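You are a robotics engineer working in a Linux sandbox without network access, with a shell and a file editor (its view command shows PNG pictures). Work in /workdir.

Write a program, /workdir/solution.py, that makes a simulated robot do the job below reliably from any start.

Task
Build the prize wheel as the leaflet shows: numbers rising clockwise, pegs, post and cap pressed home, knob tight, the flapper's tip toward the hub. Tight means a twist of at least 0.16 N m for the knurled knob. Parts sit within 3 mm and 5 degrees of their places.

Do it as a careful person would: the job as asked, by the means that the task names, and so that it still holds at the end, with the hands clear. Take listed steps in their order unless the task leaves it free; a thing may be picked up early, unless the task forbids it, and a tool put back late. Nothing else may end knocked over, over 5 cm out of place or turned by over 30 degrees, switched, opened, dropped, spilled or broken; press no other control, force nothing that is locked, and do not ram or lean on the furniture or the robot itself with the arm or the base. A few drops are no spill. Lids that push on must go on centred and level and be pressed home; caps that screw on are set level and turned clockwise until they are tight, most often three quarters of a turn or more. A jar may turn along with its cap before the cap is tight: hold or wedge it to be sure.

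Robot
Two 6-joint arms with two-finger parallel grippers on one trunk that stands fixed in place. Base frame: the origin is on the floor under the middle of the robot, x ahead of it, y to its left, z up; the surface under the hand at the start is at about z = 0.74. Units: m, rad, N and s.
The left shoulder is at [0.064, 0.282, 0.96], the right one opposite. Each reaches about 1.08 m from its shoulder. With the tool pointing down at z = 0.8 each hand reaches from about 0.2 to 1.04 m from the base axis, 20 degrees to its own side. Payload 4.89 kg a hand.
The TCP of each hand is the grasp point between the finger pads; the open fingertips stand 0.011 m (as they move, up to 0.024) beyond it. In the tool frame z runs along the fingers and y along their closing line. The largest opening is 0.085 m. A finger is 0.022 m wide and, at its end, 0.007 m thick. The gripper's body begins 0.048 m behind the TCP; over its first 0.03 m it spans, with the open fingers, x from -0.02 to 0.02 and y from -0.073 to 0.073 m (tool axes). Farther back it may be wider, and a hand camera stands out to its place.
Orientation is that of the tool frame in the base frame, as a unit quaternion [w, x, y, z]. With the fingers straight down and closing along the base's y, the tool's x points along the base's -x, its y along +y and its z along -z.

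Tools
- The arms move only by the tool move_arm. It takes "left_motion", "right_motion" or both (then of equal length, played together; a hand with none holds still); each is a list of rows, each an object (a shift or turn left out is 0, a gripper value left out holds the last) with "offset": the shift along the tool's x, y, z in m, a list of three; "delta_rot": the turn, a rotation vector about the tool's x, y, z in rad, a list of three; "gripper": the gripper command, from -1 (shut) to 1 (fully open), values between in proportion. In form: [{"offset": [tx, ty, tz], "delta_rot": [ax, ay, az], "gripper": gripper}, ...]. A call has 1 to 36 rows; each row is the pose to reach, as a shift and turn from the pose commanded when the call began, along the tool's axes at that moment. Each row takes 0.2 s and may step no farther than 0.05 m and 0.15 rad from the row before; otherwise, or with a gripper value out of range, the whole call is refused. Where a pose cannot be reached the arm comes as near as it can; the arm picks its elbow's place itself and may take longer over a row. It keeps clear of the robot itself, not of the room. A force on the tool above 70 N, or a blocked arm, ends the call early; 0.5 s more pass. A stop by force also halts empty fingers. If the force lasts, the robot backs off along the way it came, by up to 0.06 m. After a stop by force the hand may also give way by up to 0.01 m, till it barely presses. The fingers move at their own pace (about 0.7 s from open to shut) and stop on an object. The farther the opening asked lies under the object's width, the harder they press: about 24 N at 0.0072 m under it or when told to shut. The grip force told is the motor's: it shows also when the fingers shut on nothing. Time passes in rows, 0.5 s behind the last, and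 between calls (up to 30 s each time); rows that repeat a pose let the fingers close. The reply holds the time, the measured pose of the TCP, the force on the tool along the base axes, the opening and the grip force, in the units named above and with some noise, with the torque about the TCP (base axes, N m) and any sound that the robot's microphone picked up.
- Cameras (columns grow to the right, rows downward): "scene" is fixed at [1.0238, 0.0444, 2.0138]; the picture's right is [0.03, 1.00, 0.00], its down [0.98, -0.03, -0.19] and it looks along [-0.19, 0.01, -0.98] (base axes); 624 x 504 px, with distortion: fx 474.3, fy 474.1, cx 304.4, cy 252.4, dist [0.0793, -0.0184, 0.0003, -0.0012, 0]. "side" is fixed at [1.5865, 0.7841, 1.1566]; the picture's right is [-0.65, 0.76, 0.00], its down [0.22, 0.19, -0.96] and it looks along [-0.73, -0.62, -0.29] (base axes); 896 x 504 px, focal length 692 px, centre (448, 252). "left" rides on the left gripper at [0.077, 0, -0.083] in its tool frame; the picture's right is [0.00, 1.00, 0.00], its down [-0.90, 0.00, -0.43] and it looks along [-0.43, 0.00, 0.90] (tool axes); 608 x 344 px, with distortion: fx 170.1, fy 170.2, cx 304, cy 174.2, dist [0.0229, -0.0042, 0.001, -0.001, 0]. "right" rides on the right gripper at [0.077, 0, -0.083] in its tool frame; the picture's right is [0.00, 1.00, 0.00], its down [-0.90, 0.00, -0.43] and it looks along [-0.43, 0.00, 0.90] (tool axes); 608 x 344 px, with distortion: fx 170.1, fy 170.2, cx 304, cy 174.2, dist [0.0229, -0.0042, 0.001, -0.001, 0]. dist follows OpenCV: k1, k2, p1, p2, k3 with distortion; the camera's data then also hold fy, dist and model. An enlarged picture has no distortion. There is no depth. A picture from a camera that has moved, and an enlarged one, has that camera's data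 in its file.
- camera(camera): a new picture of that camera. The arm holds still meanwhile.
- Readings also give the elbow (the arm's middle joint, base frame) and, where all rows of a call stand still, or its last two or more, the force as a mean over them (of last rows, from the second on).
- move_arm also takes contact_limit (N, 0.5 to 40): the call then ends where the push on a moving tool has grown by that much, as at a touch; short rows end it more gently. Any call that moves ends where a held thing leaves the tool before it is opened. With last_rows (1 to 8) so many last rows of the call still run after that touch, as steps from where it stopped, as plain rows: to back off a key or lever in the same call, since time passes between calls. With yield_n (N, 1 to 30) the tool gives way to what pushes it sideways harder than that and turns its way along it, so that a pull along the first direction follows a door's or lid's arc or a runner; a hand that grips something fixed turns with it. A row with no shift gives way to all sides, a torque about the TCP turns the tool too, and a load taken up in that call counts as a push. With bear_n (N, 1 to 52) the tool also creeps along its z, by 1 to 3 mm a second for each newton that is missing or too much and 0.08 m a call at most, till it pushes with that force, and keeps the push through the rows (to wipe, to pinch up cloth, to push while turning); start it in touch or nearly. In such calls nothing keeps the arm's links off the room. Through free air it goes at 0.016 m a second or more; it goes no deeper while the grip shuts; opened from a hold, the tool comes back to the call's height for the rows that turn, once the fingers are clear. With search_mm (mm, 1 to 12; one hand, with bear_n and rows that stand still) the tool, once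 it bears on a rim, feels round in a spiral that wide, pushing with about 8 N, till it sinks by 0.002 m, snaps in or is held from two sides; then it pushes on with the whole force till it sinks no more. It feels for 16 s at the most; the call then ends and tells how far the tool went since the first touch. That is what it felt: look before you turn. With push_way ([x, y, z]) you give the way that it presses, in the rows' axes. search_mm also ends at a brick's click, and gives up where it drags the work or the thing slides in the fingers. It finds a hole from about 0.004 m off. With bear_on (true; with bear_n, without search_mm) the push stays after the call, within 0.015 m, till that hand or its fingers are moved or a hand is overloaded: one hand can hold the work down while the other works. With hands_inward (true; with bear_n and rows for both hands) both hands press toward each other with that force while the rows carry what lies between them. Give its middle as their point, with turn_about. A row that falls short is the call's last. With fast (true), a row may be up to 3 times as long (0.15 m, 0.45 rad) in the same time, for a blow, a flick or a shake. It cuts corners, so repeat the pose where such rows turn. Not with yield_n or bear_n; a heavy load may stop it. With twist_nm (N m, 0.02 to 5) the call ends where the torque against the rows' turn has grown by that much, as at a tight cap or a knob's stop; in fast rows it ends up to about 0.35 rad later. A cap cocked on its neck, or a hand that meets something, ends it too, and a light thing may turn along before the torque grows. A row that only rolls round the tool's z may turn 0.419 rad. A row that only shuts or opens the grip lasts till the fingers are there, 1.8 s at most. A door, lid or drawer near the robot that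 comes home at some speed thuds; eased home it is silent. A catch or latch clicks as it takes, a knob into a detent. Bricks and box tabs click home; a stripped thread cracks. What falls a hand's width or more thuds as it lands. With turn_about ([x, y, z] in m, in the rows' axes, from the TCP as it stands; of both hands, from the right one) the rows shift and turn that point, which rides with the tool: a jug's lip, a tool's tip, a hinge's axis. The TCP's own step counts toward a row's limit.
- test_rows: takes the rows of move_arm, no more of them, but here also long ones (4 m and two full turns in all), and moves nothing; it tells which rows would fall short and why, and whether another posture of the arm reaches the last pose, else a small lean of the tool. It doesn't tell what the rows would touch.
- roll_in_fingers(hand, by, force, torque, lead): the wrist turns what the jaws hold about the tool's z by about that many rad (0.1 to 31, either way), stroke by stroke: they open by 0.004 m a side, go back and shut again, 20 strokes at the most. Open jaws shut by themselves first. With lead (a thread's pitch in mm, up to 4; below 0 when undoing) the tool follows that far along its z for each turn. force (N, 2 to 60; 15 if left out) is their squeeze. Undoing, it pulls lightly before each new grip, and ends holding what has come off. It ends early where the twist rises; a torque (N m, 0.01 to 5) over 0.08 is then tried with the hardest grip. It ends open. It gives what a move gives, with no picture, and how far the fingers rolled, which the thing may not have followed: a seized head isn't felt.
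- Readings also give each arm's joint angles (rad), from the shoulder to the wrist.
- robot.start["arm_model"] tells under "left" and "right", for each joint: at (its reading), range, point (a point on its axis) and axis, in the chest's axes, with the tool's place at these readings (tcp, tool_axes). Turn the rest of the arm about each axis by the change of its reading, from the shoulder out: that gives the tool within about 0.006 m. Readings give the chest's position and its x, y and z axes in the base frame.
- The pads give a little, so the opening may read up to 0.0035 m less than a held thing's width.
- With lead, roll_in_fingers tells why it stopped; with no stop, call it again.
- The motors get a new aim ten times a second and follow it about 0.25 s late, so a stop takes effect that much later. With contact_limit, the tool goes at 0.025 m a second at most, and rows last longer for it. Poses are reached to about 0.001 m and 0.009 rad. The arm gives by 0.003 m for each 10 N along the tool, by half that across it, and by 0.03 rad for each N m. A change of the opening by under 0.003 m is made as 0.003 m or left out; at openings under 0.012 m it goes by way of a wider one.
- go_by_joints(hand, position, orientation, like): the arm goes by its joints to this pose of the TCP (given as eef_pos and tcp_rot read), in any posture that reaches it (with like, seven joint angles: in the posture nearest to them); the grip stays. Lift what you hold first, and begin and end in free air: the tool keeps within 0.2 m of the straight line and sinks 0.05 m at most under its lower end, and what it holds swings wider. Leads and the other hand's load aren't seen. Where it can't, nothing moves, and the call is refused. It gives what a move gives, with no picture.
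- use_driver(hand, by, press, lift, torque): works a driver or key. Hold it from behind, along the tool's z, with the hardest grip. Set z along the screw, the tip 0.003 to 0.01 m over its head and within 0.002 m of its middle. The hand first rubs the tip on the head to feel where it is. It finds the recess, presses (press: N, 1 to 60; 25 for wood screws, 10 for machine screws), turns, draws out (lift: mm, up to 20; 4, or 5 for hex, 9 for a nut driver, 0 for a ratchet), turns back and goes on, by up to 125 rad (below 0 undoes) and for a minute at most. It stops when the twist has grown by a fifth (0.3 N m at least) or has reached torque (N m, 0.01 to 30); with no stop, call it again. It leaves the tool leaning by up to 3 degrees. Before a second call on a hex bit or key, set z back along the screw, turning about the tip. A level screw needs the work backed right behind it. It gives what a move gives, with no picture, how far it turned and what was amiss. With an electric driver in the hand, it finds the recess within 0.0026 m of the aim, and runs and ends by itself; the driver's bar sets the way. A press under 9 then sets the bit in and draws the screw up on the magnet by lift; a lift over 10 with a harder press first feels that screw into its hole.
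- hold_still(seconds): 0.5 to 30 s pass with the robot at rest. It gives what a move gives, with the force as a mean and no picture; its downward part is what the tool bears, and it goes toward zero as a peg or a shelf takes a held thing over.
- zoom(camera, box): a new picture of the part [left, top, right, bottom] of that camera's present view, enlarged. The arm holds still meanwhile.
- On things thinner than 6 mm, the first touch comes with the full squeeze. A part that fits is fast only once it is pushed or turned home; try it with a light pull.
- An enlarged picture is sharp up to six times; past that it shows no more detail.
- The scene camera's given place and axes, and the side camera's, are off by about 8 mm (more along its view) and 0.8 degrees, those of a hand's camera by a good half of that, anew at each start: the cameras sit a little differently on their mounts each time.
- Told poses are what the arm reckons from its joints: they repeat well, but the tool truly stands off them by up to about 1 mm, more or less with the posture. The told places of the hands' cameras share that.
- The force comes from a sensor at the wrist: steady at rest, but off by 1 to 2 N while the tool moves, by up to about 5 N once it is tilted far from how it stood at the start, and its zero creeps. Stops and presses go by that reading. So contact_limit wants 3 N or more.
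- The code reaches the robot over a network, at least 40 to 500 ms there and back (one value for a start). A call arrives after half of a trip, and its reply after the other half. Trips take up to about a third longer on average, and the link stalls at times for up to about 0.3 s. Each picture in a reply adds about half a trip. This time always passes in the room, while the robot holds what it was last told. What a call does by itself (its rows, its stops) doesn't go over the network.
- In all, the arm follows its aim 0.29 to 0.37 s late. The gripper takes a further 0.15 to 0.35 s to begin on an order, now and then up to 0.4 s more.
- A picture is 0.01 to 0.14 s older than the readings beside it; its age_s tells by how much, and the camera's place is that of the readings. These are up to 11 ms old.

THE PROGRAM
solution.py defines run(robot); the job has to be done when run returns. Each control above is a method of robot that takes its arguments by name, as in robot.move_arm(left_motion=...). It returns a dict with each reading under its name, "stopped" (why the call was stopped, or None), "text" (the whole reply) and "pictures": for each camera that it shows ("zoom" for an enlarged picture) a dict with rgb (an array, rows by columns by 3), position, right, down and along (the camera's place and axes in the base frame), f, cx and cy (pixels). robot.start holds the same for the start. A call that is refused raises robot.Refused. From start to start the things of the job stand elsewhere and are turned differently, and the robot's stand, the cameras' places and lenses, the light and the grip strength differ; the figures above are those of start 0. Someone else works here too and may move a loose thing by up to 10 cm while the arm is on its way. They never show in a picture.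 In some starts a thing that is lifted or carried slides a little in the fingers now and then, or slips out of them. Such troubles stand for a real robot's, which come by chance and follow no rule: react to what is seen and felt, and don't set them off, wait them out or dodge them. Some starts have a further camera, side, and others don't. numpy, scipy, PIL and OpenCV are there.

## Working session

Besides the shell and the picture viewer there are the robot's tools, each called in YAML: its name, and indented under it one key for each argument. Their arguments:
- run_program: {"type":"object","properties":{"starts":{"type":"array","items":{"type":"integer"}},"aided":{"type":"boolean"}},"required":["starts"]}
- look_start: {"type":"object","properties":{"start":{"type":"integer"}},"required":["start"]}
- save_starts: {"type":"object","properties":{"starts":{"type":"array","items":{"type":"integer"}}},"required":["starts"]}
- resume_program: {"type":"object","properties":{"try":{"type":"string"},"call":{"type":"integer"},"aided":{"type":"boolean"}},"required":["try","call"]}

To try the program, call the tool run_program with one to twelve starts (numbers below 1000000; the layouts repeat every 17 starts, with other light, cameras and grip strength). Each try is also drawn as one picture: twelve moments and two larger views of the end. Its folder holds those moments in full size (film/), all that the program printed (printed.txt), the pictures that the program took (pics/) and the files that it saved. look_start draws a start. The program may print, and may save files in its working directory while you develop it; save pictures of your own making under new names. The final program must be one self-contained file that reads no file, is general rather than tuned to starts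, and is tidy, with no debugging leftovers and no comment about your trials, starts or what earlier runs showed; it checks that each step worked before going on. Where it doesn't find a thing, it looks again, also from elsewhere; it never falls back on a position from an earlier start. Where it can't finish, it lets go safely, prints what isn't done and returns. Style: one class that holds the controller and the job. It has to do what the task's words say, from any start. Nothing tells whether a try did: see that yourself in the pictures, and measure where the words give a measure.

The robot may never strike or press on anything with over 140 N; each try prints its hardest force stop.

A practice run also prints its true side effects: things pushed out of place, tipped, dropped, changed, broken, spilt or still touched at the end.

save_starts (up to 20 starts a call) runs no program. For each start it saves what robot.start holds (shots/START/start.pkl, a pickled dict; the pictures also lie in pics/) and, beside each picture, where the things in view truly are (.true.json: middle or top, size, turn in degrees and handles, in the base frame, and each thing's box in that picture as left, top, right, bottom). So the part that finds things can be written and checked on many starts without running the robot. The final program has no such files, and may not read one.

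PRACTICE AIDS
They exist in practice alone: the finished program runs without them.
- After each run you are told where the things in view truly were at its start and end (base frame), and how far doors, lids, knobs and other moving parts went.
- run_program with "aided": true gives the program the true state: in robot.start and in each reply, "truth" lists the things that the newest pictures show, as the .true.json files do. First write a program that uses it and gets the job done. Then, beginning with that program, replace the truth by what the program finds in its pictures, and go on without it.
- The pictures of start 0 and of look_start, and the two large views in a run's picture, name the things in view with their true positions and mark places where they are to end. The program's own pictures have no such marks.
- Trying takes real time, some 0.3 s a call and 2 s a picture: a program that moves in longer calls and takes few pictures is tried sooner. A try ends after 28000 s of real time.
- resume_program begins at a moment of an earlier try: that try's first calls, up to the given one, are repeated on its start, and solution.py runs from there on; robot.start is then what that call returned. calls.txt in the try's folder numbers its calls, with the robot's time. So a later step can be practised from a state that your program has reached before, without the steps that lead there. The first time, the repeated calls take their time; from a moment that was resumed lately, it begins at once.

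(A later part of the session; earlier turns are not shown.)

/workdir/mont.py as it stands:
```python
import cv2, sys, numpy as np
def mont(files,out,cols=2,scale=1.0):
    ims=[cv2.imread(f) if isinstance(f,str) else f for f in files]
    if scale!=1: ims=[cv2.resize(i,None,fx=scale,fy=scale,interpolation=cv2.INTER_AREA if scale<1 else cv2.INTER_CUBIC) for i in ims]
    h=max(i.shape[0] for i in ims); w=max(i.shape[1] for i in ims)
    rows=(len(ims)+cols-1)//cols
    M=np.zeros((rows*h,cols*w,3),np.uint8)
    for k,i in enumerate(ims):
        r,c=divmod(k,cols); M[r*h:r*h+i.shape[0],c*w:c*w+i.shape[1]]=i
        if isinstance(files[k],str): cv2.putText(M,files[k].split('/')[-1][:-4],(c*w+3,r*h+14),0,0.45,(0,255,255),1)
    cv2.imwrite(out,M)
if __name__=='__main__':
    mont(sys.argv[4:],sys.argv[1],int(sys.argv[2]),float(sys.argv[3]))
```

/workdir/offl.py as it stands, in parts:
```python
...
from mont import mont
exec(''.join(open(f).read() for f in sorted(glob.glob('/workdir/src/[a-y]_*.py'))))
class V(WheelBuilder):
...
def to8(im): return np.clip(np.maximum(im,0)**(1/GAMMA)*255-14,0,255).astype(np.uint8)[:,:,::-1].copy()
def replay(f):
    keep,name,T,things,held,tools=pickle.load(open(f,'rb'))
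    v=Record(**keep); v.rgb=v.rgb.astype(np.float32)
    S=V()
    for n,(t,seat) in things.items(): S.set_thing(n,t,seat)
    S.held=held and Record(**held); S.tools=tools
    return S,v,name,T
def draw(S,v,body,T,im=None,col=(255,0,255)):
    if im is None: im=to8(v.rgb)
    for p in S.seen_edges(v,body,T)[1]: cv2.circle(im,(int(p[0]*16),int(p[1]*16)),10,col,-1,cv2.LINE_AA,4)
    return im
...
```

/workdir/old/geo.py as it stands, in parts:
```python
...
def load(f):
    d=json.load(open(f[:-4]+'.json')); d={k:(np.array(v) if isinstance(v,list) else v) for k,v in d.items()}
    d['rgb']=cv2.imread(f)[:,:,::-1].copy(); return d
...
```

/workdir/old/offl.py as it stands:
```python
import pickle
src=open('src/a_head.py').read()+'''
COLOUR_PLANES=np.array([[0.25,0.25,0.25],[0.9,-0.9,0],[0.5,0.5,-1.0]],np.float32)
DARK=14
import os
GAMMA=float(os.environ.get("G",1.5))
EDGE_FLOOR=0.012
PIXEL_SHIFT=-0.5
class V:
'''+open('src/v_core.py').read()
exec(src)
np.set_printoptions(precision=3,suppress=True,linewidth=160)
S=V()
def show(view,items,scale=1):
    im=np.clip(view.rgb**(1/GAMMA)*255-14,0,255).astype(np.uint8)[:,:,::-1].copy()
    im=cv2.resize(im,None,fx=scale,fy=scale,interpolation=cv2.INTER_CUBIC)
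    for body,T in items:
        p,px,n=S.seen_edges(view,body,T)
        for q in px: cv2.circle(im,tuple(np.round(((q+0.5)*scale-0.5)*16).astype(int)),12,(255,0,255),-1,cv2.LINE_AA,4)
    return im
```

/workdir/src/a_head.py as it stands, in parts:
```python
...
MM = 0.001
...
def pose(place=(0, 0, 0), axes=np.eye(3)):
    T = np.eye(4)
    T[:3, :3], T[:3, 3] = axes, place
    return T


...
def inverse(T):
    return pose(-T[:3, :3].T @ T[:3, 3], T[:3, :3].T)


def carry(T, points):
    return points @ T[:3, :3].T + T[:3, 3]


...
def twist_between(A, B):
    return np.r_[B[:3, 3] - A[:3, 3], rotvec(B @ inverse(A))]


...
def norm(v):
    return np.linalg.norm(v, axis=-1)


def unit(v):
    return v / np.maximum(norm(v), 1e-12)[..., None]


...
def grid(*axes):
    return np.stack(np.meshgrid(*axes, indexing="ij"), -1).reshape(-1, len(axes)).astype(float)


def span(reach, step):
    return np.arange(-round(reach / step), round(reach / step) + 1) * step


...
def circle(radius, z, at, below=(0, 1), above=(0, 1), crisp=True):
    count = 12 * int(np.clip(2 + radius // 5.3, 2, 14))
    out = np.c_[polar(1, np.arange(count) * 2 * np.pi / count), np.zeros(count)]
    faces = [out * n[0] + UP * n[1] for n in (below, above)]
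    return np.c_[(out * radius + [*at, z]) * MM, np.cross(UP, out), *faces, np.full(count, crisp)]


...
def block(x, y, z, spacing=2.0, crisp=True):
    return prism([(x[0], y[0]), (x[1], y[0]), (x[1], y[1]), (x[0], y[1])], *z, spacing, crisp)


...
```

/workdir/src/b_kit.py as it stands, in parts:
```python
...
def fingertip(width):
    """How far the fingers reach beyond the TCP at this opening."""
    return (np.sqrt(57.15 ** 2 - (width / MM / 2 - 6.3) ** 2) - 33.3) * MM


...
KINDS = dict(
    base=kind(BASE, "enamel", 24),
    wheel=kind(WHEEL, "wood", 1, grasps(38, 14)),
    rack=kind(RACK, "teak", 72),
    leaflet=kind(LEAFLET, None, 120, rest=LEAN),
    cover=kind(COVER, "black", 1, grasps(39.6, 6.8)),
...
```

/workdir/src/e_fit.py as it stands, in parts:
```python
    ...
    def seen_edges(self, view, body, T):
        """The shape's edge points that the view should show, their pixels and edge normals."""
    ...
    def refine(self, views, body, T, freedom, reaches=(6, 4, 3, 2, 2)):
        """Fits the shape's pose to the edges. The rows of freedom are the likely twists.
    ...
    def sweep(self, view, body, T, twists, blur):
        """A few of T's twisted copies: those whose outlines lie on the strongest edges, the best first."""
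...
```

```bash
cd /workdir; cat > view/d4.py <<'E'
import sys; sys.path.insert(0,'/workdir')
from offl import *
ims=[]
for r in sys.argv[1:]:
  for f in sorted(glob.glob(f'runs/{r}*/v*_load_*.pkl')):
    S,view,name,_=replay(f)
    tool=S.tools[S.held.hand]; body=KINDS[name].body; T=tool@S.held.grip
    axes, pivot = tool[:3, :3].T, carry(tool, np.array([0, 0, fingertip(S.held.width) - 5 * MM]))
    moves = np.block([[axes, 0 * axes], [np.cross(axes, T[:3, 3] - pivot), axes]])
    blur = max(0.6 * MM * view.f / norm(pivot - view.pose[:3, 3]), 1.5)
    out=[]
    for tag,sl,fr in [('T',None,[.5*MM,.5*MM,.2*MM,.003,.003,.01]),
          ('X',grid(span(10*MM,.7*MM),[0],[0],[0],[0],[0]),[2*MM,.5*MM,.2*MM,.003,.003,.01]),
          ('Z',grid([0],[0],span(10*MM,.7*MM),[0],[0],[0]),[.2*MM,.5*MM,2*MM,.003,.003,.01]),
          ('F',grid(span(10 * MM, 1 * MM), [0], span(9 * MM, 1.5 * MM), [0], span(0.24, 0.06), [0]),[2*MM,.5*MM,2*MM,.005,.05,.01])]:
        gs=[T] if sl is None else S.sweep(view,body,T,sl@moves,blur)
        F,s=max([S.refine([view],body,g,moves*np.c_[fr],(6,4,3,2,2)) for g in gs],key=lambda f:f[1])
        tw=twist_between(S.held.grip,inverse(tool)@F)
        out.append('%s %.2f(%4.1f %4.1f %4.0f)'%(tag,s,tw[0]/MM,tw[2]/MM,tw[4]/MM))
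        if tag=='T' and r=='017' and name in('flapper','cap','post') and len(ims)<5: ims.append(draw(S,view,body,F))
    print(f[5:8],f.split('/')[-1][:4],name[:3]+name[-1],'|'.join(out))
for k,im in enumerate(ims): cv2.imwrite(f'view/q{k}.png',im)
E
python3 view/d4.py 010 015 017; python3 mont.py view/m.png 2 1 view/q0.png view/q1.png view/q2.png view/q4.png
```

```text
010 v007 seg1 T 0.97( 0.2 -0.0   -1)|X 0.97( 0.2 -0.0   -1)|Z 0.97( 0.2  0.0   -1)|F 0.97( 0.2  0.0   -2)
010 v010 seg2 T 0.98(-0.3 -0.0   -1)|X 0.98(-0.3 -0.0   -1)|Z 0.97(-0.2 -0.2   -0)|F 0.98(-0.5  0.2   -6)
010 v013 seg3 T 0.97(-0.5  0.2    1)|X 0.97(-0.5  0.2    1)|Z 0.97(-0.4  0.2    1)|F 0.98(-1.0  1.2  -12)
010 v016 seg4 T 0.49(-0.2 -0.0   -1)|X 0.73(-3.6  0.3    3)|Z 0.68( 0.1 -1.5   -1)|F 0.93(-3.8  1.1   11)
010 v019 seg5 T 1.00(-0.1  0.0   -0)|X 1.00(-0.1  0.0   -0)|Z 1.00(-0.1 -0.0   -0)|F 1.00(-0.3  0.2   -5)
010 v022 seg6 T 0.83( 0.3 -0.0   -1)|X 0.83( 0.3 -0.0   -1)|Z 0.82( 0.2  0.2   -1)|F 0.88(-0.1  0.6  -15)
015 v028 peg6 T 0.85( 0.4  0.1    0)|X 0.85( 0.4  0.1   -0)|Z 0.95(-0.0  1.0    0)|F 0.96( 0.0  1.0   17)
015 v033 peg4 T 0.89(-0.6 -0.1   -0)|X 0.87(-0.7 -0.0    0)|Z 0.81(-0.2 -0.9   -1)|F 0.86(-1.8  2.6   82)
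015 v038 peg2 T 0.86( 0.8  0.2    0)|X 0.85( 0.9  0.1   -0)|Z 0.81(-0.0  1.7   -0)|F 0.77( 0.2  1.2   18)
015 v041 peg1 T 0.61( 0.0  0.1   -0)|X 0.77( 1.5  0.1   -0)|Z 0.84( 0.1  2.5    0)|F 0.79( 0.5  2.0   22)
015 v044 peg1 T 0.48(-0.1 -0.0   -0)|X 0.85( 1.3  0.1   -1)|Z 0.83( 0.3  1.8    1)|F 0.84( 0.6  1.4  -17)
015 v050 peg2 T 0.61(-0.1 -0.1   -0)|X 0.88( 1.4  0.1    0)|Z 0.83( 0.4  1.5    1)|F 0.86( 0.8  0.8  -13)
015 v056 peg3 T 0.56( 0.2  0.0    0)|X 0.81( 1.3  0.1    0)|Z 0.85( 0.1  1.7    0)|F 0.81( 1.2  0.4   17)
015 v059 peg3 T 0.59(-0.1  0.0   -0)|X 0.83( 2.2  0.2    0)|Z 0.81( 0.1  3.0    0)|F 0.83( 1.6  1.1   -0)
015 v063 peg3 T 0.93( 1.0  0.2    0)|X 0.93( 1.0  0.1   -0)|Z 0.93( 0.3  1.1    1)|F 0.93( 0.7  0.7   -8)
015 v066 peg3 T 0.56( 0.3  0.0    0)|X 0.93( 1.3  0.1    0)|Z 0.89( 0.2  1.6    1)|F 0.77( 3.5 -2.2  160)
015 v068 peg3 T 0.80(-0.3 -0.1    0)|X 0.79(-0.4 -0.1    0)|Z 0.83( 0.0 -0.6    0)|F 0.90( 1.6 -0.2  199)
015 v071 peg3 T 0.80( 1.0  0.3    0)|X 0.82( 1.2  0.1   -0)|Z 0.84( 0.1  1.4    0)|F 0.82(-5.5  9.1 -162)
017 v003 beag T 0.88(-0.3 -0.1   -0)|X 0.88(-0.3 -0.1   -0)|Z 0.88(-0.1 -0.3    1)|F 0.84(-2.3  1.7   -8)
017 v007 whel T 0.95( 0.2 -0.0    1)|X 0.95( 0.2 -0.0    0)|Z 0.94( 0.1 -0.0    1)|F 0.95( 0.2 -0.0    1)
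017 v011 peg1 T 0.93( 0.1  0.0   -0)|X 0.93( 0.1  0.0   -0)|Z 0.96( 0.0  0.2   -0)|F 0.85(-2.3  4.5 -130)
017 v017 peg1 T 0.78( 0.1  0.1   -0)|X 0.76( 0.1  0.1   -0)|Z 0.83(-0.1  0.4   -0)|F 0.79(-2.0  3.9  -87)
017 v023 peg2 T 0.90( 0.7 -0.0    1)|X 0.91( 0.8 -0.1    0)|Z 0.83( 0.3  0.7    1)|F 0.82( 0.7  0.2   40)
017 v031 peg1 T 0.83( 0.3  0.1    0)|X 0.83( 0.3  0.1    0)|Z 0.82( 0.1  0.6    0)|F 0.71(-1.8  4.2  -66)
017 v044 covr T 0.95( 0.0 -0.1   -1)|X 0.95( 0.0 -0.1   -1)|Z 0.95( 0.0 -0.2   -0)|F 0.95( 0.0 -0.1   -2)
017 v049 knob T 0.98( 0.4 -0.3   -2)|X 0.98( 0.4 -0.4   -2)|Z 0.94( 0.4 -0.4   -1)|F 1.00(-0.0 -0.3  -68)
017 v055 post T 0.87(-0.1  0.1   -4)|X 0.87(-0.1  0.1   -4)|Z 0.87(-0.2  0.3   -3)|F 0.94( 0.6 -1.4  -28)
017 v057 post T 0.89(-0.2 -0.0    2)|X 0.89(-0.2  0.0    2)|Z 0.90(-0.1 -0.2    1)|F 0.85(-0.8  1.2   11)
017 v066 flar T 0.82( 0.1  0.0   -1)|X 0.82(-1.1  0.2    2)|Z 0.82( 0.0  0.1   -1)|F 0.92(-4.7  5.0 -101)
017 v068 flar T 0.90(-0.1 -0.0    0)|X 0.89(-0.1 -0.0    0)|Z 0.89(-0.0 -0.2    1)|F 0.87(-0.4  0.5   22)
017 v073 capp T 0.63(-0.6 -0.0   -0)|X 0.65( 8.4 -0.0    0)|Z 0.62( 0.0 -1.1    0)|F 1.00(-2.0  2.9   77)
```

View /workdir/view/m.png

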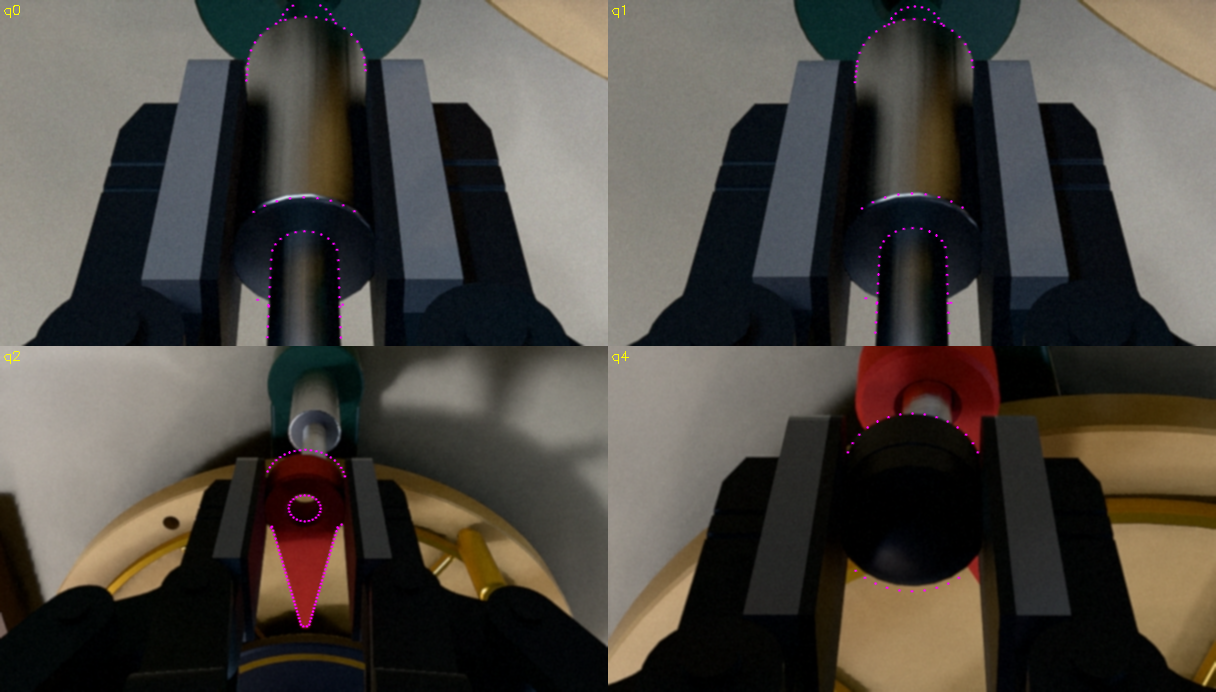

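```bash
cd /workdir; cat > view/d5.py <<'E'
import sys; sys.path.insert(0,'/workdir')
from offl import *
ims=[]
for tag in ['v064','v070','v071','v079']:
    S,v,name,T=replay(glob.glob(f'runs/017_start1/{tag}*.pkl')[0])
    body=KINDS[name].body
    P=S.seen_edges(v,body,T)[1]; c=P.mean(0); h=max(np.ptp(P,axis=0).max()*0.62,40); k=220/h
    M=np.array([[k,0,220-k*c[0]],[0,k,220-k*c[1]]])
    im=cv2.warpAffine(to8(v.rgb*(3 if name=='cap' else 1.3)),M,(440,440),flags=cv2.INTER_CUBIC)
    for p in P: cv2.circle(im,tuple(map(int,(M@np.r_[p,1])*16)),20,(0,255,0),-1,cv2.LINE_AA,4)
    print(tag,k*v.f/norm(T[:3,3]-v.pose[:3,3])/1000,'px/mm',unit(v.pose[:3,3]-T[:3,3]))
    ims.append(im)
cv2.imwrite('view/m.png',cv2.vconcat([cv2.hconcat(ims[:2]),cv2.hconcat(ims[2:])]))
E
python3 view/d5.py; grep -o '"name": "[a-z ]*\(flapper\|cap\)[^}]*' shots/0/pics/*scene.true.json | head -3; python3 -c "
import json,glob
for f in glob.glob('shots/0/pics/*scene*.true.json'):
    d=json.load(open(f)); 
    for t in (d if isinstance(d,list) else d.get('things',d)): print(t)
" | grep -i "flapper\|cap\|knob\|post"
```

```text
v064 7.336631187183424 px/mm [ 0.087 -0.436  0.896]
v070 7.071555742696949 px/mm [-0.005 -0.371  0.928]
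v071 15.840813181432026 px/mm [-0.433  0.006  0.901]
v079 15.893928229518359 px/mm [-0.117 -0.42   0.9  ]
"name": "red flapper", "centre": [0.706, 0.197, 0.745], "size": [0.05, 0.021, 0.01], "yaw": 40.0, "tilt": 0, "foot_top_z": [0.74, 0.75], "box": [346, 224, 360, 239]
{'name': 'red flapper', 'centre': [0.706, 0.197, 0.745], 'size': [0.05, 0.021, 0.01], 'yaw': 40.0, 'tilt': 0, 'foot_top_z': [0.74, 0.75], 'box': [346, 224, 360, 239]}
```

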